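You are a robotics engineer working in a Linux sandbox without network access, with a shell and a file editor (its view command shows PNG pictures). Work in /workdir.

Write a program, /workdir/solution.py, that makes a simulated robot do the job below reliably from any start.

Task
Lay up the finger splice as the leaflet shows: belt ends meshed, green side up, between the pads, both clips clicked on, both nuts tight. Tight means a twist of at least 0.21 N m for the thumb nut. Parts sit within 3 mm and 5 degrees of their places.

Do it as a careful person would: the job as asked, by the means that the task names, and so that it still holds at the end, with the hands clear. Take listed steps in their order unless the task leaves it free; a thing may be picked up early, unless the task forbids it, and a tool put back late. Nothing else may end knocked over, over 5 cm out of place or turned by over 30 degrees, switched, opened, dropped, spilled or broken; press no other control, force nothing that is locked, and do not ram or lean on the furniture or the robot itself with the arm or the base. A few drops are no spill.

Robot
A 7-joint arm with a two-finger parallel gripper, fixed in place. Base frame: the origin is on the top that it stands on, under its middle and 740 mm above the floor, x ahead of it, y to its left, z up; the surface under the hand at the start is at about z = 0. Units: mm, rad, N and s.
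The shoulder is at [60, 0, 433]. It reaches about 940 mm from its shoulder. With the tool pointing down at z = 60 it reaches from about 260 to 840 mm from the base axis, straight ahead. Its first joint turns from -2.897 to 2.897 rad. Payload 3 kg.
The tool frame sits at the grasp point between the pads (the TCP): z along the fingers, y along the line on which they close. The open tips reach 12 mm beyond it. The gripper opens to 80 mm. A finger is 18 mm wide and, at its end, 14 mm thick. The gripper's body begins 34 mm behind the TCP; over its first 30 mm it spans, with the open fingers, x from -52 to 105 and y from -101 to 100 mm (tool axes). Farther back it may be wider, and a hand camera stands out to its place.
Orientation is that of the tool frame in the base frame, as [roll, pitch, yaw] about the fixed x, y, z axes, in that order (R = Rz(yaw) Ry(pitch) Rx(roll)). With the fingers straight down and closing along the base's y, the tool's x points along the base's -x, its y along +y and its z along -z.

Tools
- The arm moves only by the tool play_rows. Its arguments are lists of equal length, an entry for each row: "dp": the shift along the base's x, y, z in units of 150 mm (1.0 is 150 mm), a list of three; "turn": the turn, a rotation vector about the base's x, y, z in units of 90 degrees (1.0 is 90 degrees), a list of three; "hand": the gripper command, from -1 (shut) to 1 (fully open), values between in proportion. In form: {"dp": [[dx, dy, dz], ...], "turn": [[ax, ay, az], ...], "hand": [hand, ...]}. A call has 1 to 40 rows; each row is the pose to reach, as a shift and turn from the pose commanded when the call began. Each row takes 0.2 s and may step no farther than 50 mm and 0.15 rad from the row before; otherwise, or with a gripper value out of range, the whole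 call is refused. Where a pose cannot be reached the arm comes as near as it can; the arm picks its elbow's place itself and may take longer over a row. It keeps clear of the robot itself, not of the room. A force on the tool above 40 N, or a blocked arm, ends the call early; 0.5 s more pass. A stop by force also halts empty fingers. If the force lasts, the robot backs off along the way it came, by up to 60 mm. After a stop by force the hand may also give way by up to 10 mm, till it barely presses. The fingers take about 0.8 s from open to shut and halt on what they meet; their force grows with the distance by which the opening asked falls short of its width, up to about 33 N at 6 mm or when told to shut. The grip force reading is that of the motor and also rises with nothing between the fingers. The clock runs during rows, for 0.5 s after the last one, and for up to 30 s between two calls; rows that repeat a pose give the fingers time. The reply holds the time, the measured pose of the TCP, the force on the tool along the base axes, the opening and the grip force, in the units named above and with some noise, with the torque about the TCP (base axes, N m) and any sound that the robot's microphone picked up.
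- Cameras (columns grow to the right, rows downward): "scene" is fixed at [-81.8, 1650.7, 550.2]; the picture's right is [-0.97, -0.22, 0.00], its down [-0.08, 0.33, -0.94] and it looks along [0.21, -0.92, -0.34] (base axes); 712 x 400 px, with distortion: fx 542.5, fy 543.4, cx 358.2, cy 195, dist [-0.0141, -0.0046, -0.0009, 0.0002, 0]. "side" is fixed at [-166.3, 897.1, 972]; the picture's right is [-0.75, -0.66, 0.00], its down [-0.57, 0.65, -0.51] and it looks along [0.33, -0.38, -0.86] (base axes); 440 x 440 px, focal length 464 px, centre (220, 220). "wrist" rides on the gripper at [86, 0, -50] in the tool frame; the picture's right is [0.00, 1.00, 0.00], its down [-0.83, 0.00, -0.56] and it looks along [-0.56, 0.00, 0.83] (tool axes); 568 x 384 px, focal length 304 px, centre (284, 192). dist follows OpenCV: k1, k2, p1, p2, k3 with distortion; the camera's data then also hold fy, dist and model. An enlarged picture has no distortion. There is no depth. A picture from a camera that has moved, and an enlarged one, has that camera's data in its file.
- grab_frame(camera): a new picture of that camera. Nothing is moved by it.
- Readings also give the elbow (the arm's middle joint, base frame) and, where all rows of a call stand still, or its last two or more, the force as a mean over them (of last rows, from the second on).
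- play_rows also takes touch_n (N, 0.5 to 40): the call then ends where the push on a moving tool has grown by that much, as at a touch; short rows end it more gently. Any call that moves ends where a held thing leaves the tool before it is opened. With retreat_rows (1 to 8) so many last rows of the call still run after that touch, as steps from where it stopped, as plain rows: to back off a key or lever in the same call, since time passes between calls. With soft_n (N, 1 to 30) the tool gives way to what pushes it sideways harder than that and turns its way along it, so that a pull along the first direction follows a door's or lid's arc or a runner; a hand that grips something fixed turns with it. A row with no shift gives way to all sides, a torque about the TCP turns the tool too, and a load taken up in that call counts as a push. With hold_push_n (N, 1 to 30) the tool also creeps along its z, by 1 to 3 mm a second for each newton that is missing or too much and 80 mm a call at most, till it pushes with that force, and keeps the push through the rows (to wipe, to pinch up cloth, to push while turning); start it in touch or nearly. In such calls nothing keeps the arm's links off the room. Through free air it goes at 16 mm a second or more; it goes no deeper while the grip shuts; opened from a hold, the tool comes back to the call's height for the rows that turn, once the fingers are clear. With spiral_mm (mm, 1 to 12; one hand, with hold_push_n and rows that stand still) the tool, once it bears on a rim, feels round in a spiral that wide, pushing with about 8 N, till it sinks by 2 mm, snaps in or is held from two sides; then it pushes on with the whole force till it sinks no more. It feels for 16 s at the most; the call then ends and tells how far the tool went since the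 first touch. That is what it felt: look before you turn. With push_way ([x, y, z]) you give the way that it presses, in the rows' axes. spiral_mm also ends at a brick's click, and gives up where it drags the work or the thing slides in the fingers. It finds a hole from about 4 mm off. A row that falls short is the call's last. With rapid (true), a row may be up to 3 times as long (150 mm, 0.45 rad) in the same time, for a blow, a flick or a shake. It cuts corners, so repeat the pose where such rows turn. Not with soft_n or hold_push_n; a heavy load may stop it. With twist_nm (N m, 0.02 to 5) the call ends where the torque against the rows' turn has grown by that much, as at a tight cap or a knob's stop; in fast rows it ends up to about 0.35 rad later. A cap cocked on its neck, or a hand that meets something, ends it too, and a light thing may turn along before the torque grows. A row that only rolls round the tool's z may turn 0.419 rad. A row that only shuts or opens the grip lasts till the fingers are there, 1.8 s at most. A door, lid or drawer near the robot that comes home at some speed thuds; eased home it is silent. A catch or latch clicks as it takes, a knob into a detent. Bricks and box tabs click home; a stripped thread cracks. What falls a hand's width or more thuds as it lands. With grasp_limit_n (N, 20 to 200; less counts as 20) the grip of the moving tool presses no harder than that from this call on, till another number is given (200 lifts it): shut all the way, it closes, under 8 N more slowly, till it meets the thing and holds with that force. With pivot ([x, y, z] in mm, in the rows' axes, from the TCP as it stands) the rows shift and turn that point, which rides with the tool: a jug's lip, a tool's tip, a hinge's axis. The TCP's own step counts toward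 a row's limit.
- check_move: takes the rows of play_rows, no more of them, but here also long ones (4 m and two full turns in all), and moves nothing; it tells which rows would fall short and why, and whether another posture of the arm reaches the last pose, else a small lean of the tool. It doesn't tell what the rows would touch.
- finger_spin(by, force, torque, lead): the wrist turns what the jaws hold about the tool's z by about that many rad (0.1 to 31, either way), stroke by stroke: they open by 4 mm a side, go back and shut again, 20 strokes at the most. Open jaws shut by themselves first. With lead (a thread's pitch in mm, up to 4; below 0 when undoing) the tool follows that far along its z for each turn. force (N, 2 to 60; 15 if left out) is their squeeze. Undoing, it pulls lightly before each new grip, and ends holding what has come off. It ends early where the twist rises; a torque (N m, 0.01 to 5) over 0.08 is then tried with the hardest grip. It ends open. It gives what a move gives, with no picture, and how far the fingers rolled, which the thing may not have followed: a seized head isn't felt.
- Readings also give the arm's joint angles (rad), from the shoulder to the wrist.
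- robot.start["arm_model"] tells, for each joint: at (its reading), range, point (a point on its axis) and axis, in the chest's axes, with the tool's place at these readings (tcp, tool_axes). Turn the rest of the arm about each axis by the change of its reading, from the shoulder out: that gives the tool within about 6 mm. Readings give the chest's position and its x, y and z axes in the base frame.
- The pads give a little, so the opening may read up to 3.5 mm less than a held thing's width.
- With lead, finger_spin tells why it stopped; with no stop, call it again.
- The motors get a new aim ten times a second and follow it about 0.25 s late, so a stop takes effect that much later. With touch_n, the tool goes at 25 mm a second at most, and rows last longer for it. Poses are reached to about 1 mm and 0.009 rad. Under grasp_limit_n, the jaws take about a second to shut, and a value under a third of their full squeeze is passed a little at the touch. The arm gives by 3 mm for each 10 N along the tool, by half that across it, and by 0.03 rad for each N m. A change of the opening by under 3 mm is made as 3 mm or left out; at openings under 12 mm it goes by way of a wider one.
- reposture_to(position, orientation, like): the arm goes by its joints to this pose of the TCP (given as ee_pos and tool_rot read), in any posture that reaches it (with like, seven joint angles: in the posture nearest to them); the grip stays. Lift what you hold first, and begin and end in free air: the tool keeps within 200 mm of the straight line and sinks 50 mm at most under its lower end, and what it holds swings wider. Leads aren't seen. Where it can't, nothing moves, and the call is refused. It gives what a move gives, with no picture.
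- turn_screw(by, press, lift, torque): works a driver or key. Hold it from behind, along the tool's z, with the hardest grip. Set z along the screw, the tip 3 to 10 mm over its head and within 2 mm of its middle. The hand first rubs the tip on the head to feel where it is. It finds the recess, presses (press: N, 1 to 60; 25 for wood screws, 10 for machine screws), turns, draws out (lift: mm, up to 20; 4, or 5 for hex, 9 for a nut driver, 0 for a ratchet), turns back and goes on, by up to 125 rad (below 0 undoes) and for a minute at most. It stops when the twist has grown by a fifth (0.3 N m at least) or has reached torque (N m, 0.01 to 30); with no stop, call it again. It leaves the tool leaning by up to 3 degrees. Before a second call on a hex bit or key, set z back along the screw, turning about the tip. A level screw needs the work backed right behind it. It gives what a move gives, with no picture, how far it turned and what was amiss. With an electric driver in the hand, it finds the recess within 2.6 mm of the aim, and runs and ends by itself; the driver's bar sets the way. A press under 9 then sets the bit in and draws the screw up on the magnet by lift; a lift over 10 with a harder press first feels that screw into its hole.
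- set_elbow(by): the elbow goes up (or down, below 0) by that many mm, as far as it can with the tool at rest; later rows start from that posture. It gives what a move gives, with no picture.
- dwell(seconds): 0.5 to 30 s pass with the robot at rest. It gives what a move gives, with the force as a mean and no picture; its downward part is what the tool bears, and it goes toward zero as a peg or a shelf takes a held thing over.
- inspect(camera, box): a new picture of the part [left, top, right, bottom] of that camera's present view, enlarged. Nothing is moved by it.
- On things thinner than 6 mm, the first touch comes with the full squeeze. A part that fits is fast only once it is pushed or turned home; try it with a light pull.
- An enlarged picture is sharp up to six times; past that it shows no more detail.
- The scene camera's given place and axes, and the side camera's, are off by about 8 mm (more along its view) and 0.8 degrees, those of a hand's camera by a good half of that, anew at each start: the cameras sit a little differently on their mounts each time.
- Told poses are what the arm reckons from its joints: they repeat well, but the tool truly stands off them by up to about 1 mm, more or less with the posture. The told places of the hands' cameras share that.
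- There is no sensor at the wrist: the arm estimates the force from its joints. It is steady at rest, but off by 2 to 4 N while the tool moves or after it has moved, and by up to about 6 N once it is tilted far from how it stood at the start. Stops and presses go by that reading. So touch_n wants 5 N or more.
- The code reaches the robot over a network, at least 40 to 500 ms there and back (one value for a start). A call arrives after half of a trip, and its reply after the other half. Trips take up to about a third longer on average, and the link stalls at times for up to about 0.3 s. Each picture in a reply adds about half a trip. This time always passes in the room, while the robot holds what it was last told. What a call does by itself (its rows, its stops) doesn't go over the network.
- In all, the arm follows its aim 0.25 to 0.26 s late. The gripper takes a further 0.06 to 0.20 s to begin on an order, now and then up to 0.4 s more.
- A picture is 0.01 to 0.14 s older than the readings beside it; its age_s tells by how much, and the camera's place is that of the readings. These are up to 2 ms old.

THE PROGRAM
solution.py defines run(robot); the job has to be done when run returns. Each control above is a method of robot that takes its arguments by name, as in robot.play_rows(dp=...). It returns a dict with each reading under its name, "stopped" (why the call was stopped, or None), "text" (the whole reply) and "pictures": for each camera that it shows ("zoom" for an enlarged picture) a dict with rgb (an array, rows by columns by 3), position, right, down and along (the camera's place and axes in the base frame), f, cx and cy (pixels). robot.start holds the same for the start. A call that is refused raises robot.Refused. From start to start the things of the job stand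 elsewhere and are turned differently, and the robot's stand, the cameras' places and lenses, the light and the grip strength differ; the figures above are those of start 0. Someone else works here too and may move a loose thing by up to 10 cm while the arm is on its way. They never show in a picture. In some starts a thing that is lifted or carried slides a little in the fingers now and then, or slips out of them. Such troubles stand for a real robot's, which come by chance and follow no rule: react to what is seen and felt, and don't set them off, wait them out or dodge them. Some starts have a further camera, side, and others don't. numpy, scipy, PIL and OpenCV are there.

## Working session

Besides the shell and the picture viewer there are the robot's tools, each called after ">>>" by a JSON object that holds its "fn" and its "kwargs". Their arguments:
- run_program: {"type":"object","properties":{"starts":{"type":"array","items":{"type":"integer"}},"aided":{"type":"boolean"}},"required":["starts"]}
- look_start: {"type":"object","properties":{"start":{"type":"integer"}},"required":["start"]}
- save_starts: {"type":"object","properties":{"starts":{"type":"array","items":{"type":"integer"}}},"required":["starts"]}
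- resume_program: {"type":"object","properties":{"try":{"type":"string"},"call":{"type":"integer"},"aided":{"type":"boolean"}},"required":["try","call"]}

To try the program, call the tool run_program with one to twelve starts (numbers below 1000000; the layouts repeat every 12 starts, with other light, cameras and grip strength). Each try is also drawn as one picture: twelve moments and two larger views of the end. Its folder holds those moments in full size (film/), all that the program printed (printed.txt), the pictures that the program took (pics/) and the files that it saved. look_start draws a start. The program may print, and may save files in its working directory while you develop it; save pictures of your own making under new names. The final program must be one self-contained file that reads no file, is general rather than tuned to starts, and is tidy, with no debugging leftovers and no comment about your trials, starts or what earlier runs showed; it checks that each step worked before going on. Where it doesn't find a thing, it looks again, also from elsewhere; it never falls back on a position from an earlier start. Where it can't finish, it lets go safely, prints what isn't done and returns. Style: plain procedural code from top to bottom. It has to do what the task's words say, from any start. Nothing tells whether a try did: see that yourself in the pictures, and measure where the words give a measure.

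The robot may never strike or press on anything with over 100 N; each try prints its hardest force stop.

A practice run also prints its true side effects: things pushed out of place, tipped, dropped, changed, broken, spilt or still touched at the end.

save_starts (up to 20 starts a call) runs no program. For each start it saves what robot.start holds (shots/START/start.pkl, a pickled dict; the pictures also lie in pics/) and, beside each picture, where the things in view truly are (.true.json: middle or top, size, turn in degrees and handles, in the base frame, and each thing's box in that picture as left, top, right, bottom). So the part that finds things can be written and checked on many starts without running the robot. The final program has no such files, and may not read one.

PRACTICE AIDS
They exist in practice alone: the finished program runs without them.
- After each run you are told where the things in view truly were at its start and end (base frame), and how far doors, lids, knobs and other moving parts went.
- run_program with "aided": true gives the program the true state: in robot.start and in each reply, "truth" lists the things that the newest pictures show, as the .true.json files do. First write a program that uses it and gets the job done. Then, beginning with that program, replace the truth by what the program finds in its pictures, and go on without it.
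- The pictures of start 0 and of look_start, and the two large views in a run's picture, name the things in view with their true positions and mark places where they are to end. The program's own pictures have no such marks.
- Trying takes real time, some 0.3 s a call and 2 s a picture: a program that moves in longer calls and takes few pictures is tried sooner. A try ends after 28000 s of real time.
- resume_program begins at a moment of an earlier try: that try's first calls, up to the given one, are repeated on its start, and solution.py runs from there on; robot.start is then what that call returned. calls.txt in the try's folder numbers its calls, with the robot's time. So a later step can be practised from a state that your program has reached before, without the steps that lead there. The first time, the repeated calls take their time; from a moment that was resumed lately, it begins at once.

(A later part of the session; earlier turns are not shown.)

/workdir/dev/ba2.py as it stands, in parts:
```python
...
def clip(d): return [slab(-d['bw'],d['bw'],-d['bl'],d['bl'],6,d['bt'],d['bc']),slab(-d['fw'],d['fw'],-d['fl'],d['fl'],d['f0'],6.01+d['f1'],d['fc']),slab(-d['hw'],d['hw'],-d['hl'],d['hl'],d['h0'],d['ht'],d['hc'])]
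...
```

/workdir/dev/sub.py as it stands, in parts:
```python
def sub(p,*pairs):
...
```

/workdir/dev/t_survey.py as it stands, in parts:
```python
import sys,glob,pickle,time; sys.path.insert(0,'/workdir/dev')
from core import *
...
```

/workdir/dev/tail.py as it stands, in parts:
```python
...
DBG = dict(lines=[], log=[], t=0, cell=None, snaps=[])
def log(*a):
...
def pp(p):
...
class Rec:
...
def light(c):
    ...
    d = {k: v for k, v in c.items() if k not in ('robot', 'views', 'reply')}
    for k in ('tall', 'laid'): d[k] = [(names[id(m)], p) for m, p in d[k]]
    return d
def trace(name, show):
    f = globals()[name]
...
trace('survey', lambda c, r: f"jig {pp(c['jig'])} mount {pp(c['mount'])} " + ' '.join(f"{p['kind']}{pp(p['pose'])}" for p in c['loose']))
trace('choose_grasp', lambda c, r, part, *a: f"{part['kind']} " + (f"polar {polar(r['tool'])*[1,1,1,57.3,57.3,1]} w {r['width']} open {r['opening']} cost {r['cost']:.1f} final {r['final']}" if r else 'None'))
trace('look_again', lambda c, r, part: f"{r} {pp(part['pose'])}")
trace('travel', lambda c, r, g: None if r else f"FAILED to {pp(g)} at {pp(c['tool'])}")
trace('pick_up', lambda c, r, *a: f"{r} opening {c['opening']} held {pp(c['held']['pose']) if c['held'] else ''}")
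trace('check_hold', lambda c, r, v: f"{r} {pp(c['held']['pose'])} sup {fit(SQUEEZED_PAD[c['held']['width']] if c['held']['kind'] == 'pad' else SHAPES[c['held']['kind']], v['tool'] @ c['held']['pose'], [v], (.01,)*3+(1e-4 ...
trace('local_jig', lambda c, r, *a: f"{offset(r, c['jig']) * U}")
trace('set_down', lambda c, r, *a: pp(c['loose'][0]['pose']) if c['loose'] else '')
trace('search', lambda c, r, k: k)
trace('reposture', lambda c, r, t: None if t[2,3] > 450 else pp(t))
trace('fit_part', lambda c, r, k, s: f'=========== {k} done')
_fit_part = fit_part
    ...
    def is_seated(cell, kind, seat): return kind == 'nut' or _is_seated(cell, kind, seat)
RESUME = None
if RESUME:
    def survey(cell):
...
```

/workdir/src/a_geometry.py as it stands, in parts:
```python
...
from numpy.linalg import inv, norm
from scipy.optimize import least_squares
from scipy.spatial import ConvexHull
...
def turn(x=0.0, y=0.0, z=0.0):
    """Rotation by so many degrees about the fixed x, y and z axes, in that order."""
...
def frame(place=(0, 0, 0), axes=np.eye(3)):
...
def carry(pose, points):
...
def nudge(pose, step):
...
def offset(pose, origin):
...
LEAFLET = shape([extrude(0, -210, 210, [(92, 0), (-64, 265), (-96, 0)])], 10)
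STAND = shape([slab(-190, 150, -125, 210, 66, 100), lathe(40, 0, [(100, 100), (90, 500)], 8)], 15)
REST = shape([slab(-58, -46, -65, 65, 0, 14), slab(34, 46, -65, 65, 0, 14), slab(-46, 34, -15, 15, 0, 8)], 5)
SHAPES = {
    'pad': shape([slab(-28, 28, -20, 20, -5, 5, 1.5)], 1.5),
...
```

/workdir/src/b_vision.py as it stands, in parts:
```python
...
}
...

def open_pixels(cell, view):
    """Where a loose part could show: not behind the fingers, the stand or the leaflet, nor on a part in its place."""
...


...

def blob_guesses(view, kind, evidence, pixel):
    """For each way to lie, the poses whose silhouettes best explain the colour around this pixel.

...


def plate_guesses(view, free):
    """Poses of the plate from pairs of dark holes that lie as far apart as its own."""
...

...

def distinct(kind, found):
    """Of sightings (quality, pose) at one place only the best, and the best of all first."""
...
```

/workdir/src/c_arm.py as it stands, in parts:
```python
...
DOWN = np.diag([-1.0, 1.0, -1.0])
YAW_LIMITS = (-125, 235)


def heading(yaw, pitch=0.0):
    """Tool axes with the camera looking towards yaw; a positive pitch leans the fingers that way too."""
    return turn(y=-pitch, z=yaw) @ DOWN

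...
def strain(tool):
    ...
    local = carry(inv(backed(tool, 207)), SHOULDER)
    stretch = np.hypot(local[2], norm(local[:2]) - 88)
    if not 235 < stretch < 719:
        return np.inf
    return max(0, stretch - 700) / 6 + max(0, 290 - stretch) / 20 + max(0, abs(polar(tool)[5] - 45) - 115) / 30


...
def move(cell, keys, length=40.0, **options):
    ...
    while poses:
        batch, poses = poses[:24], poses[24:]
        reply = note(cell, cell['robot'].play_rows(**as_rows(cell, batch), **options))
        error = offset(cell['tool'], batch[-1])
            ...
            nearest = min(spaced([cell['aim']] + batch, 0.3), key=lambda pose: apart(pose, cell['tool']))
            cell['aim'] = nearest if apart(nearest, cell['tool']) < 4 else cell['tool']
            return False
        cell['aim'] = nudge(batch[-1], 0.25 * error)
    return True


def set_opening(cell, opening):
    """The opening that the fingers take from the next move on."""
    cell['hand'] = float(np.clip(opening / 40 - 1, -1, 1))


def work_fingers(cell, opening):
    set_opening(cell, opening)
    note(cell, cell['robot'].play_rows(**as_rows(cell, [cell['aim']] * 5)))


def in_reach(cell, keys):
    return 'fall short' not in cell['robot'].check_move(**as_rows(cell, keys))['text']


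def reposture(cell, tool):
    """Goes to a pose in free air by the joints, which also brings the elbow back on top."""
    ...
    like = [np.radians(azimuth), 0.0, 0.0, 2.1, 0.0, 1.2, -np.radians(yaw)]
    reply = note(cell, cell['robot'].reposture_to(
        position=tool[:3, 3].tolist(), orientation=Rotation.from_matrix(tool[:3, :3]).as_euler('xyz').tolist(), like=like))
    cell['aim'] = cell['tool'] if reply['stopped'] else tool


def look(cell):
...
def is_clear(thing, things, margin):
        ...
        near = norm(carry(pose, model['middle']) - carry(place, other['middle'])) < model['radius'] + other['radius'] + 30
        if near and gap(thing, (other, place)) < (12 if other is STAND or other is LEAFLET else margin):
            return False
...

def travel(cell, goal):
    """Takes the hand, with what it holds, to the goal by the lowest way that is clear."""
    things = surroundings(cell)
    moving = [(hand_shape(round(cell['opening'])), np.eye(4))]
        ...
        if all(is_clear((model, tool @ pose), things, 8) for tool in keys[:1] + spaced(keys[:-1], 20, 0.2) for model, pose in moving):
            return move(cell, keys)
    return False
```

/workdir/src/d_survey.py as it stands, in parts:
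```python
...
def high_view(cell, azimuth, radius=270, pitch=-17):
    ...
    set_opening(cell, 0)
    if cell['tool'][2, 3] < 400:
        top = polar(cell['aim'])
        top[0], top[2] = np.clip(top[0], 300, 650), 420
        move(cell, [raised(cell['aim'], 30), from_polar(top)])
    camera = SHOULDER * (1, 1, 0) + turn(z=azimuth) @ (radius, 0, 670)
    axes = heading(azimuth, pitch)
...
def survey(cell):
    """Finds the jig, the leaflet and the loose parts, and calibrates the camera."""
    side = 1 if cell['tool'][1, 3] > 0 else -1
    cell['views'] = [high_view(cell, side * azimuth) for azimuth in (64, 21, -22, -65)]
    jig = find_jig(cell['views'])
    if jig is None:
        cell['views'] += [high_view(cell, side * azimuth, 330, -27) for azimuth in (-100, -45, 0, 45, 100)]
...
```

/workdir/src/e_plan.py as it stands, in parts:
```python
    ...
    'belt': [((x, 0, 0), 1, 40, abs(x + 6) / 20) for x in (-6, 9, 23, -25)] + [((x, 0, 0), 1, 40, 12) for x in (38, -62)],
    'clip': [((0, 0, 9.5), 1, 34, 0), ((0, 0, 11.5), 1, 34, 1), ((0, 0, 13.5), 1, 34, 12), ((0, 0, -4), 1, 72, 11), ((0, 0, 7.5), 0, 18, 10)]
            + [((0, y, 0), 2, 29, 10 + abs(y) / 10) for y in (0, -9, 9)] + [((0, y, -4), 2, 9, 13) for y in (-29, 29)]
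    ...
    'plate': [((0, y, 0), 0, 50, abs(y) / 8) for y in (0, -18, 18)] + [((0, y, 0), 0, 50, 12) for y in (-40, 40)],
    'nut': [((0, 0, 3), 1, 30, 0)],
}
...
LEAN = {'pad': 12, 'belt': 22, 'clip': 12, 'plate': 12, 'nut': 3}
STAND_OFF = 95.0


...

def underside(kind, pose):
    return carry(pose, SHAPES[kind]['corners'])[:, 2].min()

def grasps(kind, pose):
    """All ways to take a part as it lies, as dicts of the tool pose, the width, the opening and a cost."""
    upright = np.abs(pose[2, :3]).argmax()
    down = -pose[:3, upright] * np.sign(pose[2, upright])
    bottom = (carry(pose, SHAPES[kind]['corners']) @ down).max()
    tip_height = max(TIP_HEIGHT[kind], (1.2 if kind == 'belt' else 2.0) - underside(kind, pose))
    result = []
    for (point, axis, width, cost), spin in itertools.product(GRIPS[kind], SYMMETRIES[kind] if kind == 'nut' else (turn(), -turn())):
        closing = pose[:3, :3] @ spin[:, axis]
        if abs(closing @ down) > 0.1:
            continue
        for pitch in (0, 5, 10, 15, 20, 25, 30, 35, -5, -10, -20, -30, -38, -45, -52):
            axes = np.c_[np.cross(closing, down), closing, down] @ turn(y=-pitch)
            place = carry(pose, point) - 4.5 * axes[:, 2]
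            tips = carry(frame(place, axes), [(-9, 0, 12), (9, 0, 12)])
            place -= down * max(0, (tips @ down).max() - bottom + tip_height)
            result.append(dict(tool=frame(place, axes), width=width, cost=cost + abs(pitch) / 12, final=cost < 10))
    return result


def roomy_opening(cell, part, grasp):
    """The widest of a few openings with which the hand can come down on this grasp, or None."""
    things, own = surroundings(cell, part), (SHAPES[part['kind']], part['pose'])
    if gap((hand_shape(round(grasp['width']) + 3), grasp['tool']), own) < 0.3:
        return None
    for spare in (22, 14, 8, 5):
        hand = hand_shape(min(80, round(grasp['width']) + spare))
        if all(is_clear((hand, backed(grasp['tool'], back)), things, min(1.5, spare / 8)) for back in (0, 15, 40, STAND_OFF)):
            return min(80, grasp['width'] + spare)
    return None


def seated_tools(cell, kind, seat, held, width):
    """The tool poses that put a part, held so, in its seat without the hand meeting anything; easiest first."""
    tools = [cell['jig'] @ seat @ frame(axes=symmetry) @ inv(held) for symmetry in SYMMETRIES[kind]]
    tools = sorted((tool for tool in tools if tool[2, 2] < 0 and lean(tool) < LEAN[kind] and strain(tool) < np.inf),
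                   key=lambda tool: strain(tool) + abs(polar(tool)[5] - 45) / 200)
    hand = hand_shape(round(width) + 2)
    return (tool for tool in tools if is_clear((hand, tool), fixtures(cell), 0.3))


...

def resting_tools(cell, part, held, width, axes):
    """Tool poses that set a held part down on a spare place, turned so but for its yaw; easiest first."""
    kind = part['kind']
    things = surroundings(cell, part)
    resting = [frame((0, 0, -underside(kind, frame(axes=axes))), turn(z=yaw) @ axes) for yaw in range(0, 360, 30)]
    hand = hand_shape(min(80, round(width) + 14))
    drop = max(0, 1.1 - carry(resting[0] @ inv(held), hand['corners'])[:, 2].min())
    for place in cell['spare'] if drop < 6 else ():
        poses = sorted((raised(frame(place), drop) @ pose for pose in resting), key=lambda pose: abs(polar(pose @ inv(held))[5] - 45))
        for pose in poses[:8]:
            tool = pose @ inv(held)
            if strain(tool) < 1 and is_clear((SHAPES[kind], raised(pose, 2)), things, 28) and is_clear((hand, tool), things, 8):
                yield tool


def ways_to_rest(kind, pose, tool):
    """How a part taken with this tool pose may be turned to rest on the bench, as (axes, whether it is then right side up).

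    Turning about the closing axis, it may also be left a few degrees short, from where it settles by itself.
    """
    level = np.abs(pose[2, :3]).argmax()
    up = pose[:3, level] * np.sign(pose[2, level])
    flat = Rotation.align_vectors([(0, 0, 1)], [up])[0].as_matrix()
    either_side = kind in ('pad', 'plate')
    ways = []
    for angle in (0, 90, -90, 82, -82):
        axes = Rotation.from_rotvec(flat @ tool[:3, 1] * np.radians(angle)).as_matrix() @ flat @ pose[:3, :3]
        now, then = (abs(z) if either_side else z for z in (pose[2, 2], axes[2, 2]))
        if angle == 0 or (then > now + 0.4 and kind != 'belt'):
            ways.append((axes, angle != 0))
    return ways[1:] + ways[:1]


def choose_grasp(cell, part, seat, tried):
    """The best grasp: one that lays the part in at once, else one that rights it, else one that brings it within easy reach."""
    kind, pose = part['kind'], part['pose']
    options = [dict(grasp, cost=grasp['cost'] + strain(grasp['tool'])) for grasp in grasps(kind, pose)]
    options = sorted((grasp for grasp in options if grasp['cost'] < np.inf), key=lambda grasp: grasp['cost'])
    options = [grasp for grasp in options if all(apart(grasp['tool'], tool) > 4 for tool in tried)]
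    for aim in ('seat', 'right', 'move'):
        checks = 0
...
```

```bash
cd /workdir; cp -r src dev/src_020; cat > /tmp/e2.py <<'E'
import sys,re; sys.path.insert(0,'/workdir/dev')
from sub import sub
sub('src/a_geometry.py','slab(-190, 150, -125, 210, 66, 100)','slab(-190, 147, -130, 215, 68, 103)',
"REST = shape([slab(-58, -46, -65, 65, 0, 14), slab(34, 46, -65, 65, 0, 14), slab(-46, 34, -15, 15, 0, 8)], 5)\n","",
"from scipy.optimize","from scipy.ndimage import map_coordinates\nfrom scipy.optimize")
t=open('/workdir/src/b_vision.py').read()
a=t.index('def open_pixels'); b=t.index('def blob_guesses'); c=t.index('def plate_guesses'); d=t.index('def distinct')
t=t[:a]+'''def open_pixels(cell, view, kind):
    """Where a loose part could show: not behind the fingers, the stand or the leaflet, nor on a laid part of like colour."""
    alike = [SHAPES[other] for other in (('clip', 'nut') if kind in ('clip', 'nut') else (kind,))]
    covered = np.zeros(view['rgb'].shape[:2], np.uint8)
    for model, pose in cell['laid']:
        covered[silhouette(view, model['solids'], pose) > 0] = any(model is other for other in alike)
    covered |= silhouette(view, hand_shape(view['opening'])['solids'][:4], view['tool'])
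    for model, pose in cell['tall']:
        covered |= silhouette(view, model['solids'], pose)
    return cv2.dilate(covered, np.ones((5, 5))) == 0


def likeness(cell, view, kind, pose, free):
    """How well the picture's colours agree with the part's silhouette, and how much of the part is in sight."""
    model = SHAPES[kind]
    pixels = project(view, carry(pose, model['points']))
    in_sight = (in_picture(view, pixels) & (sample(np.float32(free), pixels[None])[0] > 0.5)).mean()
    outline = (silhouette(view, model['solids'], pose) > 0) & free
    around = (cv2.dilate(np.uint8(outline), np.ones((13, 13))) > 0) & free & ~outline
    colour = view['rgb'] / cell['white']
    floor = (colour.max(2) < 0.42) & (silhouette(view, JIG['solids'], cell['jig']) == 0)
    farther = (cv2.dilate(np.uint8(outline), np.ones((25, 25))) > 0) & free & ~outline & ~around
    if outline.sum() < 20 or (floor & farther).sum() > 0.4 * farther.sum():
        return 0.0, in_sight
    if kind == 'plate':
        steel = colour[outline]
        return np.mean((np.ptp(steel, axis=1) < 0.12) & (steel[:, 2] > np.maximum(0.33, steel[:, 0] - 0.02))), in_sight
    coloured = colour_mask(cell, view, kind)
    return (outline & coloured).sum() / (outline.sum() + (around & coloured).sum()), in_sight


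def patches(view, kind, colour):
    """The outlines of the patches of colour that are about as large as this kind of part, the largest first."""
    closed = cv2.morphologyEx(np.uint8(colour), cv2.MORPH_CLOSE, np.ones((3, 3)))
    result = []
    for outline in sorted(cv2.findContours(closed, cv2.RETR_EXTERNAL, cv2.CHAIN_APPROX_NONE)[0], key=cv2.contourArea, reverse=True):
        point = on_level(view, outline[:, 0].mean(0) + 0.5, 10)
        area = cv2.contourArea(outline) + len(outline) / 2
        share = area * (norm(point - view['pose'][:3, 3]) / view['f'] / SHAPES[kind]['radius']) ** 2
        if 0.25 < share < 6 and norm(point[:2]) < 1050:
            result.append(outline[:, 0] + 0.5)
    return result


'''+t[b:c]+'''def tumbled_guesses(cell, views, kind):
    """Poses, tilted any way and at any height, that fit the largest patch of the part's colour in each view."""
    points = SHAPES[kind]['points'][::1 + len(SHAPES[kind]['points']) // 200]
    clues = []
    for view in views:
        colour = colour_mask(cell, view, kind)
        for outline in patches(view, kind, colour & open_pixels(cell, view, kind))[:1]:
            clues.append((view, outline[::1 + len(outline) // 60], cv2.distanceTransform(np.uint8(~colour), cv2.DIST_L2, 5)))
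    if len(clues) < 2:
        return []

    def misfit(step, start):
        errors = []
        for view, outline, outside in clues:
            pixels = project(view, carry(nudge(start, step), points))
            errors += [map_coordinates(outside, pixels.T[::-1] - 0.5, output=float, order=1, mode='nearest'),
                       norm(outline[:, None] - pixels, axis=2).min(1)]
        return np.concatenate(errors)

    middles = np.array([[on_level(view, outline.mean(0), level) for view, outline, _ in clues] for level in range(5, 90, 5)])
    middle = middles[np.ptp(middles, axis=1).sum(1).argmin()].mean(0)
    starts = [frame(middle, turn(roll, pitch, yaw)) for roll, pitch, _, span in LIES[kind] for yaw in range(0, span, 45)]
    fits = [(least_squares(misfit, np.zeros(6), args=(start,), x_scale=(1, 1, 1, 0.03, 0.03, 0.03), loss='soft_l1', max_nfev=40), start)
            for start in starts]
    return [nudge(start, result.x) for result, start in sorted(fits, key=lambda pair: pair[0].cost)[:5]]


def plate_guesses(view, free, levels):
    """Poses of the plate from pairs of dark holes that, at these heights, lie as far apart as its own."""
    grey = view['soft'].mean(2)
    width = int(24 * view['f'] / view['pose'][2, 3]) | 1
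    pits = (grey < 0.85 * cv2.morphologyEx(grey, cv2.MORPH_CLOSE, np.ones((width, width)))) & free
    _, _, stats, centres = cv2.connectedComponentsWithStats(np.uint8(pits))
    holes = []
    for area, pixel in zip(stats[1:, cv2.CC_STAT_AREA], centres[1:] + 0.5):
        points = [on_level(view, pixel, level) for level in levels]
        holes += [point for point in points if 20 < area * (norm(point - view['pose'][:3, 3]) / view['f']) ** 2 < 220]
    return [frame((a + b) / 2, turn(x=np.degrees(np.arcsin((b - a)[2] / norm(a - b))), z=bearing(a - b) + 90)) @ frame((0, 0, -6))
            for a, b in itertools.combinations(holes, 2) if abs(norm(a - b) - 96) < 8]


def spot_parts(cell, view, kind):
    """The parts of one kind that a view shows lying on the bench, as (quality, pose), the best first."""
    free = open_pixels(cell, view, kind)
    if kind == 'plate':
        guesses = plate_guesses(view, free, [12])
    else:
        colour = colour_mask(cell, view, kind) & free
        guesses = [pose for outline in patches(view, kind, colour)
                   for pose in blob_guesses(view, kind, np.float32(2.0 * colour - free), outline.mean(0))]
    found = []
    for pose in guesses:
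        pixels = view['f'] / norm(pose[:3, 3] - view['pose'][:3, 3])
        reaches = [max(2, round(pixels * reach)) for reach in (5, 3, 2, 1)]
        pose, support = fit(SHAPES[kind], pose, [view], (20, 20, 0.3, 0.004, 0.004, 0.3), reaches, fixtures(cell))
        agreement, in_sight = likeness(cell, view, kind, pose, free)
        if agreement > 0.6 and in_sight > 0.4 and (kind != 'plate' or support > 0.55):
            usual = pose[2, 2] > 0.9 and (kind != 'belt' or pose[2, 3] > 10)
            found.append((agreement + 0.5 * support + 0.2 * in_sight + 0.05 * usual, pose))
    return distinct(kind, found)


def spot_anyhow(cell, views, kind, guesses):
    """The pose of one more part of this kind than is known, however it lies and on the jig too; or None."""
    scene = dict(cell, laid=cell['laid'] + [(SHAPES[part['kind']], part['pose']) for part in cell['loose']])
    frees = [open_pixels(scene, view, kind) for view in views]
    guesses = guesses + [pose for view in views for _, pose in spot_parts(scene, view, kind)]
    if kind == 'plate':
        guesses += [pose for view, free in zip(views, frees) for pose in plate_guesses(view, free, range(12, 90, 12))]
        guesses.sort(key=lambda pose: -fit(SHAPES[kind], pose, views, (8, 8, 8, 0.2, 0.2, 0.2), (8, 5, 3))[1])
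        guesses = [pose @ frame(axes=turn(y=roll)) for pose in guesses[:8] for roll in (0, -20, 20)]
    else:
        guesses += tumbled_guesses(scene, views, kind)
    best, best_quality = None, 1.05
    for pose in guesses:
        pose, support = fit(SHAPES[kind], pose, views, (8, 8, 8, 0.2, 0.2, 0.2), (8, 6, 4, 3, 2, 2), fixtures(scene))
        agreement, in_sight = np.mean([likeness(scene, view, kind, pose, free) for view, free in zip(views, frees)], axis=0)
        if support + agreement > best_quality and support > 0.45 and in_sight > 0.3 and underside(kind, pose) > -3:
            best, best_quality = pose, support + agreement
    return best


def underside(kind, pose):
    return carry(pose, SHAPES[kind]['corners'])[:, 2].min()


'''+t[d:]
open('/workdir/src/b_vision.py','w').write(t)

sub('src/c_arm.py',
'''    stretch = np.hypot(local[2], norm(local[:2]) - 88)
    if not 235 < stretch < 719:
        return np.inf
    return max(0, stretch - 700) / 6 + max(0, 290 - stretch) / 20 + max(0, abs(polar(tool)[5] - 45) - 115) / 30
''','''    wrist = (-local[2], norm(local[:2]) - 88)
    stretch = norm(wrist)
    if not 235 < stretch < 719:
        return np.inf
    bend = bearing(wrist) - np.degrees(np.arccos((stretch ** 2 + 393 ** 2 - 327 ** 2) / (2 * 393 * stretch))) - 12
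    if bend < -29:
        return np.inf
    return max(0, stretch - 700) / 6 + max(0, -15 - bend) / 8 + max(0, abs(polar(tool)[5] - 45) - 115) / 30
''',
'''YAW_LIMITS = (-125, 235)
''','''YAW_LIMITS = (-125, 235)


class Slipped(Exception):
    """The held part has left the fingers, near the place given."""
''',
'''        batch, poses = poses[:24], poses[24:]
''','''        batch, poses, before = poses[:24], poses[24:], cell['tool']
''',
'''            cell['aim'] = nearest if apart(nearest, cell['tool']) < 4 else cell['tool']
            return False
        cell['aim'] = nudge(batch[-1], 0.25 * error)
    return True
''','''            cell['aim'] = nearest if apart(nearest, cell['tool']) < 4 else cell['tool']
            check_grip(cell, before)
            return False
        cell['aim'] = nudge(batch[-1], 0.25 * error)
        check_grip(cell, before)
    return True


def check_grip(cell, before):
    """Raises Slipped if the part went during the last move, or had gone before it."""
    just_now = 'left the tool' in str(cell['reply']['stopped'])
    if cell['held'] and (just_now or cell['opening'] < cell['held']['width'] - 5):
        cell['held'] = None
        raise Slipped((cell['tool'] if just_now else before)[:3, 3])
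''',
'''def in_reach(cell, keys):
    return 'fall short' not in cell['robot'].check_move(**as_rows(cell, keys))['text']


''','',
'''    reply = note(cell, cell['robot'].reposture_to(''','''    before = cell['tool']
    reply = note(cell, cell['robot'].reposture_to(''',
'''    cell['aim'] = cell['tool'] if reply['stopped'] else tool
''','''    cell['aim'] = cell['tool'] if reply['stopped'] else tool
    check_grip(cell, before)
''',
"(12 if other is STAND or other is LEAFLET else margin)","(12 if other is LEAFLET else 5 if other is STAND else margin)",
'''def travel(cell, goal):
    """Takes the hand, with what it holds, to the goal by the lowest way that is clear."""
''','''def clear_route(cell, goal):
    """The lowest way to the goal that is clear for the hand with what it holds, or None."""
''',
'''            return move(cell, keys)
    return False
''','''            return keys
    return None


def travel(cell, goal):
    keys = clear_route(cell, goal)
    return keys is not None and move(cell, keys)


def in_reach(cell, above, tool):
    """Whether the arm, as it stands now, can travel to the one pose and go on to the other."""
    keys = clear_route(cell, above)
    return keys is not None and 'fall short' not in cell['robot'].check_move(**as_rows(cell, keys + [tool]))['text']


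def rise(cell):
    """Goes up to a pose that the arm reaches whichever way its wrist is turned."""
    _, azimuth, _, _, _, yaw = polar(cell['aim'])
    if not travel(cell, from_polar((480, azimuth, 340, 0, -0.4, np.clip(yaw, -100, 190)))):
        move(cell, [raised(cell['aim'], 120)])


def tidy_arm(cell):
    """Where the elbow has swung out or the wrist has flipped over, takes the usual posture. Tells whether it had to."""
    elbow = turn(z=-polar(cell['tool'])[1]) @ (cell['reply']['elbow'] - SHOULDER)
    if abs(elbow[1]) < 110 and abs(cell['reply']['joint angles'][4]) < 1.6:
        return False
    rise(cell)
    _, azimuth, _, _, _, yaw = polar(cell['aim'])
    reposture(cell, from_polar((450, azimuth, 370, 0, 0, np.clip(yaw, -100, 190))))
    return True
''')
sub('src/d_survey.py',
'''    if cell['tool'][2, 3] < 400:
        top = polar(cell['aim'])
        top[0], top[2] = np.clip(top[0], 300, 650), 420
        move(cell, [raised(cell['aim'], 30), from_polar(top)])
''','''    if cell['tool'][2, 3] < 330:
        rise(cell)
''',
'''    side = 1 if cell['tool'][1, 3] > 0 else -1
''','''    side = 1 if cell['tool'][1, 3] > 0 else -1
    set_opening(cell, 0)
    move(cell, [raised(cell['aim'], max(0, 420 - cell['aim'][2, 3]))])
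''')

t=open('/workdir/src/e_plan.py').read()
a=t.index('def underside'); b=t.index('def seated_tools'); c=t.index('def resting_tools')
t=t[:a]+'''def grasps(kind, pose):
    """All ways to take a part as it lies that the arm may reach, as dicts; the cheapest first."""
    upright = np.abs(pose[2, :3]).argmax()
    down = -pose[:3, upright] * np.sign(pose[2, upright])
    depths = carry(pose, SHAPES[kind]['corners']) @ down
    tip_heights = [max(TIP_HEIGHT[kind], (1.2 if kind == 'belt' else 2.0) - underside(kind, pose))]
    tip_heights += [min(tip_heights[0] + 5, np.ptp(depths) - 3.6)] if underside(kind, pose) > 3 else []
    spins = SYMMETRIES[kind] if kind == 'nut' else (turn(), -turn())
    result = []
    for (point, axis, width, cost), spin, tip_height in itertools.product(GRIPS[kind], spins, tip_heights):
        closing = pose[:3, :3] @ spin[:, axis]
        for pitch in PITCHES if abs(closing @ down) < 0.3 else ():
            across = np.cross(closing, down) / norm(np.cross(closing, down))
            axes = np.c_[across, closing, np.cross(across, closing)] @ turn(y=-pitch)
            place = carry(pose, point) - 4.5 * axes[:, 2]
            tips = carry(frame(place, axes), [(-9, 0, 12), (9, 0, 12)])
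            tool = frame(place - down * max(0, (tips @ down).max() - depths.max() + tip_height), axes)
            result.append(dict(tool=tool, width=width, final=cost < 10,
                               cost=cost + abs(pitch) / 12 + tip_height - tip_heights[0] + strain(tool)))
    return sorted((grasp for grasp in result if grasp['cost'] < np.inf), key=lambda grasp: grasp['cost'])


def way_out(tool):
    """The poses by which a gripped part is lifted off and drawn back along the fingers."""
    return [raised(tool, 8), raised(backed(tool, min(STAND_OFF, 50 / abs(tool[2, 2]))), 8)]


def roomy_opening(cell, part, grasp):
    """The widest of a few openings with which the hand can come down on this grasp and leave again, or None."""
    things, own = surroundings(cell, part), (SHAPES[part['kind']], part['pose'])
    if gap((hand_shape(round(grasp['width']) + 3), grasp['tool']), own) < 0.3:
        return None
    tools = [backed(grasp['tool'], back) for back in (0, 15, 40, STAND_OFF)] + way_out(grasp['tool'])
    for spare in (22, 14, 8, 5):
        opening = min(80, round(grasp['width']) + spare)
        if all(is_clear((hand_shape(opening), tool), things, min(1.5, spare / 8)) for tool in tools):
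            return opening
    return None


'''+t[b:c]+'''def resting_tools(cell, part, held, width, axes):
    """Tool poses that set a held part down on a spare place, turned so but for its yaw; easiest first.

    Where the hand would meet the bench first, the part may be let go a little above it.
    """
    kind = part['kind']
    things = surroundings(cell, part)
    resting = [frame((0, 0, -underside(kind, frame(axes=axes))), turn(z=yaw) @ axes) for yaw in range(0, 360, 30)]
    hand = hand_shape(min(80, round(width) + 14))
    drop = max(0, 1.1 - carry(resting[0] @ inv(held), hand['corners'])[:, 2].min())
    for place in cell['spare'] if drop < (1.5 if kind == 'clip' else 9) else ():
        poses = sorted((raised(frame(place), drop) @ pose for pose in resting), key=lambda pose: abs(polar(pose @ inv(held))[5] - 45))
        for pose in poses[:8]:
            tool = pose @ inv(held)
            if strain(tool) < 1 and is_clear((SHAPES[kind], raised(pose, 2)), things, 28) and is_clear((hand, tool), things, 8):
                yield tool


def ways_to_rest(kind, pose, tool):
    """How a part taken with this tool pose may rest on the bench: its axes where a quarter turn rights it, and as it lies."""
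    level = np.abs(pose[2, :3]).argmax()
    flat = Rotation.align_vectors([(0, 0, 1)], [pose[:3, level] * np.sign(pose[2, level])])[0].as_matrix()
    closing = flat @ tool[:3, 1] * (1, 1, 0)
    axes = flat @ pose[:3, :3]
    uprightness = abs if kind in ('pad', 'plate') else float
    turned = [Rotation.from_rotvec(closing / norm(closing) * angle).as_matrix() @ axes for angle in (np.pi / 2, -np.pi / 2)]
    return [way for way in turned if kind != 'belt' and uprightness(way[2, 2]) > uprightness(axes[2, 2]) + 0.9], [axes]


def useful_grasps(cell, part, seat, aims):
    """Grasps with room for the hand that serve these aims: to 'seat' the part, to 'right' it or to 'move' it nearer."""
    kind, pose = part['kind'], part['pose']
    options = grasps(kind, pose)
    for aim in aims:
        for grasp in options if aim == 'seat' else sorted(options, key=lambda grasp: grasp['cost'] - 10 * (not grasp['final'])):
            held = inv(grasp['tool']) @ pose
            if aim == 'seat':
                goals = seated_tools(cell, kind, seat, held, grasp['width']) if grasp['final'] else ()
            else:
                ways = ways_to_rest(kind, pose, grasp['tool'])[aim == 'move']
                goals = (tool for axes in ways for tool in resting_tools(cell, part, held, grasp['width'], axes))
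            if 'opening' not in grasp and any(True for _ in goals):
                grasp['opening'] = roomy_opening(cell, part, grasp)
                if grasp['opening']:
                    yield dict(grasp, final=aim == 'seat')


def choose_grasp(cell, part, seat, tried):
    """The best useful grasp that is in reach and has not failed before, or None."""
    for grasp in itertools.islice(useful_grasps(cell, part, seat, ('seat', 'right', 'move')), 60):
        tool = grasp['tool']
        if all(apart(tool, other) > 4 for other in tried) and in_reach(cell, backed(tool, STAND_OFF), backed(tool, -4)):
            return grasp
    return None
'''
t=t.replace("STAND_OFF = 95.0\n","PITCHES = (0, 5, 10, 15, 20, 25, 30, 33, -5, -10, -20, -30, -38, -45, -52, -55)\nSTAND_OFF = 95.0\n")
t=t.replace("((0, 0, -4), 1, 72, 11)","((0, 0, -4), 1, 72, 13)")
t=t.replace("'nut': [((0, 0, 3), 1, 30, 0)],","'nut': [((0, 0, 3), 1, 29.5, 0), ((0, 0, 7), 1, 29.5, 11)],")
open('/workdir/src/e_plan.py','w').write(t)
E
python3 /tmp/e2.py
cat > src/f_job.py <<'E'
# ---------------------------------------------------------------- keeping track of the parts

def forget(cell, part):
    cell['loose'] = [other for other in cell['loose'] if other is not part]


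def same_way(kind, pose, like):
    """Of the poses that look the same, the one that is turned most like this other one."""
    return min((pose @ frame(axes=symmetry) for symmetry in SYMMETRIES[kind]), key=lambda same: norm(offset(same, like)[3:]))


def search(cell, kind):
    """Looks for a loose part of this kind from high up, from one place after another."""
    middle = polar(cell['jig'])[1]
    for azimuth, radius, pitch in ((0, 270, -17), (-45, 270, -17), (22, 400, -12), (-22, 400, -12), (45, 270, -17),
                                   (-90, 270, -22), (90, 270, -22), (0, 330, -35), (-55, 330, -35)):
        list_parts(cell, kind, [high_view(cell, np.clip(middle + azimuth, -130, 130), radius, pitch)])
        if any(part['kind'] == kind for part in cell['loose']):
            return
    raise RuntimeError(f'no {kind} was found')


def find_near(cell, kind, place, seat):
    """Looks from two sides for a part that lies anyhow near this place. Gives the part, or None."""
    tidy_arm(cell)
    set_opening(cell, 0)
    target = np.r_[place[:2], 25]
    guesses = [raised(cell['jig'] @ seat, height) for height in (0, 7, 16, 25)]
    for away, pitch, yaw in itertools.product((270, 380), (-18, 5), (0, 90, 180, -90)):
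        middle = aimed_at(cell, target, bearing(target - SHOULDER) + yaw, pitch, away)
        tools = [middle @ frame((0, side, 0)) for side in (-90, 90)]
        if all(strain(tool) < 2 and is_clear((hand_shape(0), tool), fixtures(cell), 15) for tool in tools):
            views = [look(cell) for tool in tools if travel(cell, tool)]
            pose = spot_anyhow(cell, views, kind, guesses) if len(views) == 2 else None
            if pose is not None:
                return dict(kind=kind, pose=pose, views=views)
            if len(views) == 2 and away > 300:
                break
    return None


def look_again(cell, part):
    """Finds the part anew from close by. Tells whether it is in sight; if so, its pose is brought up to date."""
    kind, view = part['kind'], look(cell)
    if 'views' in part:
        model, others = SHAPES[kind], surroundings(cell, part)
        pose, _ = fit(model, part['pose'], part['views'] + [view], (2, 2, 2, 0.05, 0.05, 0.05), (6, 4, 3, 2), others)
        if fit(model, pose, [view], (0.5, 0.5, 0.5, 0.01, 0.01, 0.01), (2, 2), others)[1] > 0.45:
            part['pose'] = pose
            return True
        if is_on_jig(cell, part):
            return False
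        del part['views']
    found = sorted((pose for _, pose in spot_parts(cell, view, kind)), key=lambda pose: norm(pose[:2, 3] - part['pose'][:2, 3]))
    others = [other for other in cell['loose'] if other['kind'] == kind and other is not part]
    if not found:
        return False
    for other, pose in zip(others, found[1:]):
        other['pose'] = pose
    if len(found) == 1 and others and norm(found[0][:2, 3] - others[0]['pose'][:2, 3]) < 20:
        forget(cell, others[0])
    part['pose'] = same_way(kind, found[0], part['pose'])
    return True


def is_on_jig(cell, part):
    return gap((SHAPES[part['kind']], part['pose']), (JIG, cell['jig'])) < 30 and part['pose'][2, 3] > 18


def off_seat(cell, part, seat):
    """How far a part is beside its seat, and how far it stands above it at the most."""
    kind, goal = part['kind'], cell['jig'] @ seat
    pose = same_way(kind, part['pose'], goal)
    errors = carry(pose, SHAPES[kind]['corners']) - carry(goal, SHAPES[kind]['corners'])
    beside = norm(errors[:, :2].mean(0)) if kind == 'nut' else norm(errors[:, :2], axis=1).max()
    return beside, np.abs(errors[:, 2]).max()


# ---------------------------------------------------------------- taking a part

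def approach(cell, part, seat, tried):
    """Brings the open hand in front of the part, and follows it if it lies otherwise than thought. Gives the grasp."""
    tidy_arm(cell)
    for _ in range(5):
        set_opening(cell, 80)
        grasp, planned = choose_grasp(cell, part, seat, tried), part['pose']
        if grasp is None:
            if tidy_arm(cell):
                continue
            return None
        above = backed(grasp['tool'], STAND_OFF)
        if not travel(cell, above):
            tried.append(grasp['tool'])
            continue
        if not look_again(cell, part):
            return None
        moved = offset(part['pose'], planned)
        if norm(moved[:3]) < 15 and norm(moved[3:]) < 0.3:
            grasp = choose_grasp(cell, part, seat, tried)
            if grasp is not None and apart(backed(grasp['tool'], STAND_OFF), above) < 35:
                return grasp
    return None


def grip(cell, part, grasp):
    """Closes in on the part and grips it. Tells whether it is between the fingers."""
    tool = grasp['tool']
    set_opening(cell, grasp['opening'])
    if move(cell, [backed(tool, 60), backed(tool, 24)], 20):
        move(cell, [tool], 4, touch_n=10)
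    if apart(cell['tool'], tool) < 2.5:
        work_fingers(cell, 0)
        if -5 < cell['opening'] - grasp['width'] < 3:
            cell['held'] = dict(kind=part['kind'], pose=inv(cell['tool']) @ part['pose'], width=grasp['width'], origin=tool)
            forget(cell, part)
            return True
        work_fingers(cell, grasp['opening'])
    move(cell, [backed(cell['aim'], 70)], 15)
    return False


def check_hold(cell, view):
    """Measures how the part sits between the fingers. Tells whether it was seen there."""
    held, tool = cell['held'], view['tool']
    model = SQUEEZED_PAD[held['width']] if held['kind'] == 'pad' else SHAPES[held['kind']]
    best, best_support = fit(model, tool @ held['pose'], [view], (1, 1, 0.15, 0.005, 0.003, 0.02), (6, 4, 2, 2), axes=tool[:3, :3])
    best_support += 0.1
    for sink, swing in ((0, 0), (4, 0), (-3, 0), (8, 0), (0, 15), (0, -15), (4, 15), (4, -15), (3, 35), (3, -35)):
        slipped = raised(tool @ frame(axes=turn(y=swing)) @ held['pose'], -sink)
        pose, support = fit(model, slipped, [view], (3, 1, 2, 0.02, 0.1, 0.02), (9, 6, 4, 2, 2), axes=tool[:3, :3])
        if support > best_support:
            best, best_support = pose, support
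        if best_support > 0.85:
            break
    if best_support > 0.65:
        held['pose'] = inv(tool) @ best
    return best_support > 0.65


def let_go(cell, spare):
    """Opens the fingers a little and backs away from the part. Gives the part as it was left."""
    held, cell['held'] = cell['held'], None
    part = dict(kind=held['kind'], pose=cell['tool'] @ held['pose'])
    work_fingers(cell, held['width'] + spare)
    move(cell, [backed(cell['aim'], 25), backed(cell['aim'], 70)], 12)
    return part


def first_in_reach(cell, tools, height):
    """The first of these tool poses that can be reached from so far above, if need be in another posture; or None."""
    for _ in range(2):
        for tool in tools:
            if in_reach(cell, raised(tool, height), tool):
                return tool
        if not (tools and tidy_arm(cell)):
            break
    return None


def set_down(cell, seat):
    """Sets the held part down so that it can be taken anew.

    It goes to a spare place, right side up if the grasp allows, or else back to where it was taken from.
    """
    held = cell['held']
    kind = held['kind']
    part = dict(kind=kind, pose=cell['tool'] @ held['pose'])
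    tools = []
    for axes in itertools.chain(*ways_to_rest(kind, part['pose'], cell['tool'])):
        options = list(itertools.islice(resting_tools(cell, part, held['pose'], held['width'], axes), 12))
        promising = (tool for tool in options if any(useful_grasps(cell, dict(part, pose=tool @ held['pose']), seat, ('seat', 'right'))))
        tools += list(itertools.islice(promising, 3)) + options[:2]
    tool = first_in_reach(cell, tools + [held['origin']], 45)
    if tool is None or not travel(cell, raised(tool, 45)):
        raise RuntimeError(f'there is no place to set the {kind} down')
    check_hold(cell, look(cell))
    move(cell, [raised(tool, 15)], 15)
    depth = 15 if tool is held['origin'] else underside(kind, cell['aim'] @ held['pose'])
    floor = carry(cell['aim'], hand_shape(round(held['width']))['corners'])[:, 2].min()
    move(cell, [raised(cell['aim'], -min(depth, floor - 0.5))], 2.5, touch_n=7)
    cell['loose'].insert(0, let_go(cell, 14))


# ---------------------------------------------------------------- laying a part in

# How high above its seat a part hovers, clear of the guides and pins that it has to pass.
HOVER = {'pad': 25.0, 'belt': 22.0, 'clip': 13.0, 'plate': 30.0, 'nut': 18.0}
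# How high above its seat a part may stop and yet be in: a clip has still to be pressed home, a nut to be run down.
PLAY = {'pad': 1.2, 'belt': 1.2, 'clip': 10.5, 'plate': 1.2, 'nut': 11.0}


def local_jig(cell, view, others):
    """The jig's pose as this view shows it, which takes up the arm's own small errors here."""
    pose, support = fit(JIG, cell['jig'], [view], (1, 1, 1, 0.002, 0.002, 0.002), (4, 3, 2, 2), cell['laid'] + others)
    return pose if support > 0.4 else cell['jig']


def line_up(cell, seat, tool):
    """Brings the held part over its seat, by its pose and the jig's in one picture. Gives the tool pose that seats it."""
    held = cell['held']
    kind = held['kind']
    goal = same_way(kind, cell['jig'] @ seat, tool @ held['pose'])
    seat = inv(cell['jig']) @ goal
    if not travel(cell, raised(tool, max(HOVER[kind], 80 - underside(kind, goal)))):
        return None
    for _ in range(4):
        if not move(cell, [raised(tool, HOVER[kind])], 5, touch_n=12):
            return None
        view = look(cell)
        if not check_hold(cell, view):
            return None
        before, tool = tool, local_jig(cell, view, [(SHAPES[kind], view['tool'] @ held['pose'])]) @ seat @ inv(held['pose'])
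        if apart(tool, before) < 2.5:
            return tool
        if next(seated_tools(cell, kind, seat, held['pose'], held['width']), None) is None:
            return None
    return None


def lower(cell, tool, hover):
    """Lowers the held part gently till it touches. Gives how high above its seat it stopped."""
    move(cell, [raised(tool, hover), raised(tool, -1.0)], 2.0, touch_n=10)
    return cell['tool'][2, 3] - tool[2, 3]


def lay_in(cell, seat):
    """Lowers the held part into its seat. Gives how high above the seat it rests, or None if it won't go in."""
    held = cell['held']
    kind = held['kind']
    for _ in range(3):
        tool = first_in_reach(cell, list(itertools.islice(seated_tools(cell, kind, seat, held['pose'], held['width']), 3)), 55)
        tool = None if tool is None else line_up(cell, seat, tool)
        if tool is None:
            break
        height = lower(cell, tool, HOVER[kind])
        if height < PLAY[kind]:
            return height
        move(cell, [raised(tool, HOVER[kind])], 6)
    move(cell, [raised(cell['aim'], max(0, 80 - underside(kind, cell['aim'] @ held['pose'])))], 15)
    return None


def push(cell, force, **options):
    """Presses along the fingers with this force for a moment. Gives the reply's text."""
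    reply = note(cell, cell['robot'].play_rows(**as_rows(cell, [cell['aim']] * 10), hold_push_n=force, **options))
    cell['aim'] = cell['tool']
    return reply['text']


def press_clip(cell, height):
    """Pushes the clip down onto its pins; if it stands on their tops, it feels for them. Tells whether it snapped on."""
    heard = cell['reply']['text'] + (push(cell, 15, spiral_mm=2) if height > 5 else '')
    for force in (15, 29):
        if 'snap' not in heard and 'click' not in heard:
            heard += push(cell, force)
    return 'snap' in heard or 'click' in heard


def run_nut_down(cell):
    """Spins the nut down its stud and tightens it. Tells whether it came tight."""
    for _ in range(6):
        reply = note(cell, cell['robot'].finger_spin(by=25, force=20, torque=0.45, lead=1.25))
        cell['aim'] = cell['tool']
        if reply['stopped']:
            return 'torque asked for' in reply['stopped']
    return False


def is_seated(cell, kind, seat):
    """Whether one picture shows the part level in its seat."""
    model = SHAPES[kind]
    target = carry(cell['jig'] @ seat, (45 * (kind == 'belt'), 0, 0))
    tool = aimed_at(cell, target, bearing(-cell['aim'][:, 0]), 0, 185)
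    if strain(tool) < 3 and is_clear((hand_shape(round(cell['opening'])), tool), fixtures(cell), 8):
        move(cell, [tool], 25)
    view = look(cell)
    goal = local_jig(cell, view, [(model, cell['jig'] @ seat)]) @ seat
    level, level_support = fit(model, goal, [view], (2, 2, 0.05, 0.001, 0.001, 0.03), (5, 3, 2, 2), fixtures(cell))
    askew, askew_support = fit(model, goal, [view], (3, 3, 3, 0.1, 0.1, 0.05), (9, 6, 4, 3, 2), fixtures(cell))
    perched = askew_support > level_support + 0.1 and off_seat(cell, dict(kind=kind, pose=askew), seat)[1] > 4.5
    return level_support > 0.55 and off_seat(cell, dict(kind=kind, pose=level), seat)[0] < 2.5 and not perched


def take_home(cell, part, grasp, seat):
    """Takes the gripped part to its seat, makes it fast there and lets go.

    Tells whether it is fast; gives None if it had to be set down for another grasp instead.
    """
    kind = part['kind']
    beside, height = off_seat(cell, part, seat)
    if not (kind in ('clip', 'nut') and grasp['final'] and beside < 2.5 and height < PLAY[kind]):
        move(cell, way_out(grasp['tool']), 12)
        height = lay_in(cell, seat) if check_hold(cell, look(cell)) and grasp['final'] else None
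    if height is None:
        set_down(cell, seat)
        return None
    fast = press_clip(cell, height) if kind == 'clip' else run_nut_down(cell) if kind == 'nut' else True
    let_go(cell, 6 if kind == 'pad' else 12)
    return fast


def fit_part(cell, kind, seat):
    """Fetches a part of this kind and fits it. Whenever that goes amiss, it finds the part anew and starts over."""
    tried = []
    for _ in range(16):
        if not any(part['kind'] == kind for part in cell['loose']):
            search(cell, kind)
        part = next(part for part in cell['loose'] if part['kind'] == kind)
        grasp = approach(cell, part, seat, tried)
        fast, place = kind not in ('clip', 'nut'), part['pose'][:3, 3]
        if grasp is not None and grip(cell, part, grasp):
            try:
                made_fast = take_home(cell, part, grasp, seat)
                if made_fast is None:
                    continue
                if made_fast and is_seated(cell, kind, seat):
                    return
                fast, place = made_fast, (cell['jig'] @ seat)[:3, 3]
            except Slipped as slip:
                place = slip.args[0]
        else:
            tried = [] if grasp is None else tried + [grasp['tool']]
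            forget(cell, part)
        part = find_near(cell, kind, place, seat)
        if part is not None:
            if fast and max(off_seat(cell, part, seat)) < 2.5:
                return
            cell['loose'].insert(len(cell['loose']) if grasp is None and not is_on_jig(cell, part) else 0, part)
    raise RuntimeError(f'the {kind} would not go in')


# ---------------------------------------------------------------- the job

# The leaflet's steps: a name, the kind of part, and its seat in the jig's frame.
STEPS = [
    ('lower pad', 'pad', frame((0, 0, 21))),
    ('left belt end', 'belt', frame((66, 0, 28.5), turn(z=180))),
    ('right belt end', 'belt', frame((-66, 0, 28.5))),
    ('left clip', 'clip', frame((122, 0, 45.5))),
    ('right clip', 'clip', frame((-122, 0, 45.5))),
    ('upper pad', 'pad', frame((0, 0, 36))),
    ('pressure plate', 'plate', frame((0, 0, 47))),
    ('back nut', 'nut', frame((0, -48, 62))),
    ('front nut', 'nut', frame((0, 48, 62))),
]


def withdraw(cell):
    """Lowers whatever is still held till it touches, lets go of it, and lifts the hand clear."""
    if cell['held']:
        held, cell['held'] = cell['held'], None
        move(cell, [raised(cell['aim'], -underside(held['kind'], cell['aim'] @ held['pose']))], 5, touch_n=7)
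        work_fingers(cell, 80)
    move(cell, [backed(cell['aim'], 40), raised(backed(cell['aim'], 40), 60)], 20)


def run(robot):
    cell = dict(robot=robot, hand=1.0, held=None, loose=[], laid=[], tall=[(STAND, np.eye(4))],
                wanted=[kind for _, kind, _ in STEPS])
    note(cell, robot.start)
    picture = robot.start['pictures']['wrist']
    cell['aim'] = cell['tool']
    cell['mount'] = inv(cell['tool']) @ frame(picture['position'], np.c_[picture['right'], picture['down'], picture['along']])
    try:
        survey(cell)
        cell['spare'] = spare_places(cell)
        for _, kind, seat in STEPS:
            fit_part(cell, kind, seat)
            cell['laid'].append((SHAPES[kind], cell['jig'] @ seat))
            cell['wanted'].remove(kind)
        print('The splice is laid up.')
    except (RuntimeError, robot.Refused) as trouble:
        print(f'Stopped: {trouble}. Not done:', ', '.join(name for name, _, _ in STEPS[len(cell['laid']):]))
    withdraw(cell)
E
cat > /tmp/e3.py <<'E'
import sys; sys.path.insert(0,'/workdir/dev')
from sub import sub
sub('dev/tail.py',"trace('pick_up',","trace('grip',",
"""    for k in ('tall', 'laid'): d[k] = [(names[id(m)], p) for m, p in d[k]]
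""","""    for k in ('tall', 'laid'): d[k] = [(names[id(m)], p) for m, p in d[k]]
    d['loose'] = [{k: v for k, v in p.items() if k != 'views'} for p in d['loose']]
""",
"trace('local_jig', lambda c, r, *a: f\"{offset(r, c['jig']) * U}\")\n","""trace('lower', lambda c, r, t, h: f"{c['held']['kind']} {r:.1f} {offset(c['tool'], t) * U}")
trace('is_seated', lambda c, r, *a: f"{r}")
trace('tidy_arm', lambda c, r: 'done' if r else None)
trace('press_clip', lambda c, r, h: f"{r} z {c['tool'][2, 3]:.1f}")
trace('find_near', lambda c, r, k, p, s: f"{k} near {p} -> " + (f"{pp(r['pose'])} in jig {pp(inv(c['jig']) @ r['pose'])} off {np.array(off_seat(c, r, s))}" if r else 'None'))
""",
"cost {r['cost']:.1f} final","cost {r['cost']:.1f} final",
"trace('reposture', lambda c, r, t: None if t[2,3] > 450 else pp(t))\n","",
"RESUME = None","""DROPS = False
if DROPS:
    # practice only: opens the fingers at a random moment of some carries
    _move, _grip = move, grip
    def grip(cell, part, grasp):
        r = _grip(cell, part, grasp)
        rng = DBG.setdefault('rng', np.random.default_rng(int(abs(cell['jig'][0, 3]) * 1000)))
        n = DBG.setdefault('drops', {}); k = len(cell['laid'])
        DBG['drop'] = rng.uniform(0, 1) if r and grasp['final'] and n.get(k, 0) < 1 else None
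        return r
    def move(cell, keys, *a, **k):
        if cell['held'] and DBG.get('drop') is not None and not k and len(keys) > 2:
            P = spaced([cell['aim']] + keys, 5)
            near = [i for i, p in enumerate(P) if norm(p[:2, 3] - P[-1][:2, 3]) < 150]
            if norm(P[-1][:2, 3] - cell['jig'][:2, 3]) < 140:
                i = near[int(DBG['drop'] * len(near))]; DBG['drop'] = None; DBG['drops'][len(cell['laid'])] = 1
                _move(cell, P[:i + 1][::-1][::8][::-1])
                w = cell['held']['width']; h, cell['held'] = cell['held'], None
                log('FORCED DROP at', pp(inv(cell['jig']) @ cell['tool'] @ h['pose']))
                work_fingers(cell, w + 20); work_fingers(cell, 0); cell['held'] = h
                return _move(cell, [cell['aim']])
        return _move(cell, keys, *a, **k)
RESUME = None""")
E
python3 /tmp/e3.py; dev/mk.sh tail.py; python3 -c "import sys; sys.path.insert(0,'.'); import solution"; python3 dev/t_survey.py 12 13 14 15 16 17 18 19 20 21 22 23 2>&1 | cut -c1-170
```

```text
12  pa 1.60/3 pa 1.60/2 !!belt 1/2 be 1.50/2 cl 1.43/4 cl 1.39/3 pl 1.72/4 nu 1.43/3 nu 1.40/3 7.1
13  pa 1.62/4 pa 1.62/4 be 1.52/8 be 1.48/8 cl 1.42/3/tilt90/z15 cl 1.35/5 pl 1.70/5 nu 1.43/5 nu 1.39/5 7.6
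14  pa 1.67/6 pa 1.67/6 be 1.55/2 be 1.54/10 !!clip 3/2 cl 1.49/6 cl 1.47/16 cl 1.44/18 !!plate 3/1 pl 1.72/5 pl 1.50/327/yaw-19 pl 1.45/512/yaw76 nu 1.50/7 nu 1.50/5 8.0
15  pa 1.64/10 pa 1.62/9 be 1.51/16 be 1.47/20 cl 1.40/21/tilt90/z14 cl 1.38/14 !!plate 2/1 pl 1.62/10 pl 1.46/138/yaw64 nu 1.49/8 nu 1.48/11 10.8
16  pa 1.64/9 pa 1.63/9 be 1.53/12 be 1.53/26/yaw179 !!clip 3/2 cl 1.45/9/tilt90/z15 cl 1.44/11/tilt90/z15 cl 1.37/10 !!plate 2/1 pl 1.72/10 pl 1.44/155/yaw-38 nu 1.50/9 
17  pa 1.57/1 pa 1.55/2 be 1.44/6 be 1.36/2 cl 1.30/11/tilt90/z15 cl 1.27/8 pl 1.71/3 nu 1.45/1 nu 1.43/1 6.6
18  pa 1.61/7 pa 1.56/6 be 1.53/7 be 1.49/11 cl 1.46/3 cl 1.37/12 pl 1.72/5 nu 1.49/7 nu 1.46/7 7.5
19  pa 1.63/3 pa 1.61/7 be 1.49/11 be 1.44/12 cl 1.42/11 cl 1.32/13 pl 1.71/7 nu 1.48/6 nu 1.44/4 5.4
20  pa 1.61/10 pa 1.58/10 be 1.48/5 be 1.26/17/yaw178/z3 cl 1.45/7 cl 1.31/7 pl 1.69/8 nu 1.46/9 nu 1.45/8 7.6
21  pa 1.60/12 pa 1.59/10 be 1.50/11 be 1.41/6 !!clip 3/2 cl 1.38/9 cl 1.34/19 cl 0.98/521/yaw68 pl 1.70/15 nu 1.43/12 nu 1.42/12 5.9
22  pa 1.61/7 pa 1.60/8 !!belt 1/2 be 1.50/6 cl 1.45/3/tilt90/z15 cl 1.36/12 pl 1.68/12 nu 1.48/8 nu 1.45/8 7.9
23  pa 1.59/4 pa 1.58/3 be 1.50/8 be 1.47/7 !!clip 3/2 cl 1.36/7 cl 1.31/8 cl 0.93/591/tilt90/yaw60/z14 pl 1.65/2 nu 1.44/1 nu 1.41/4 6.3
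```

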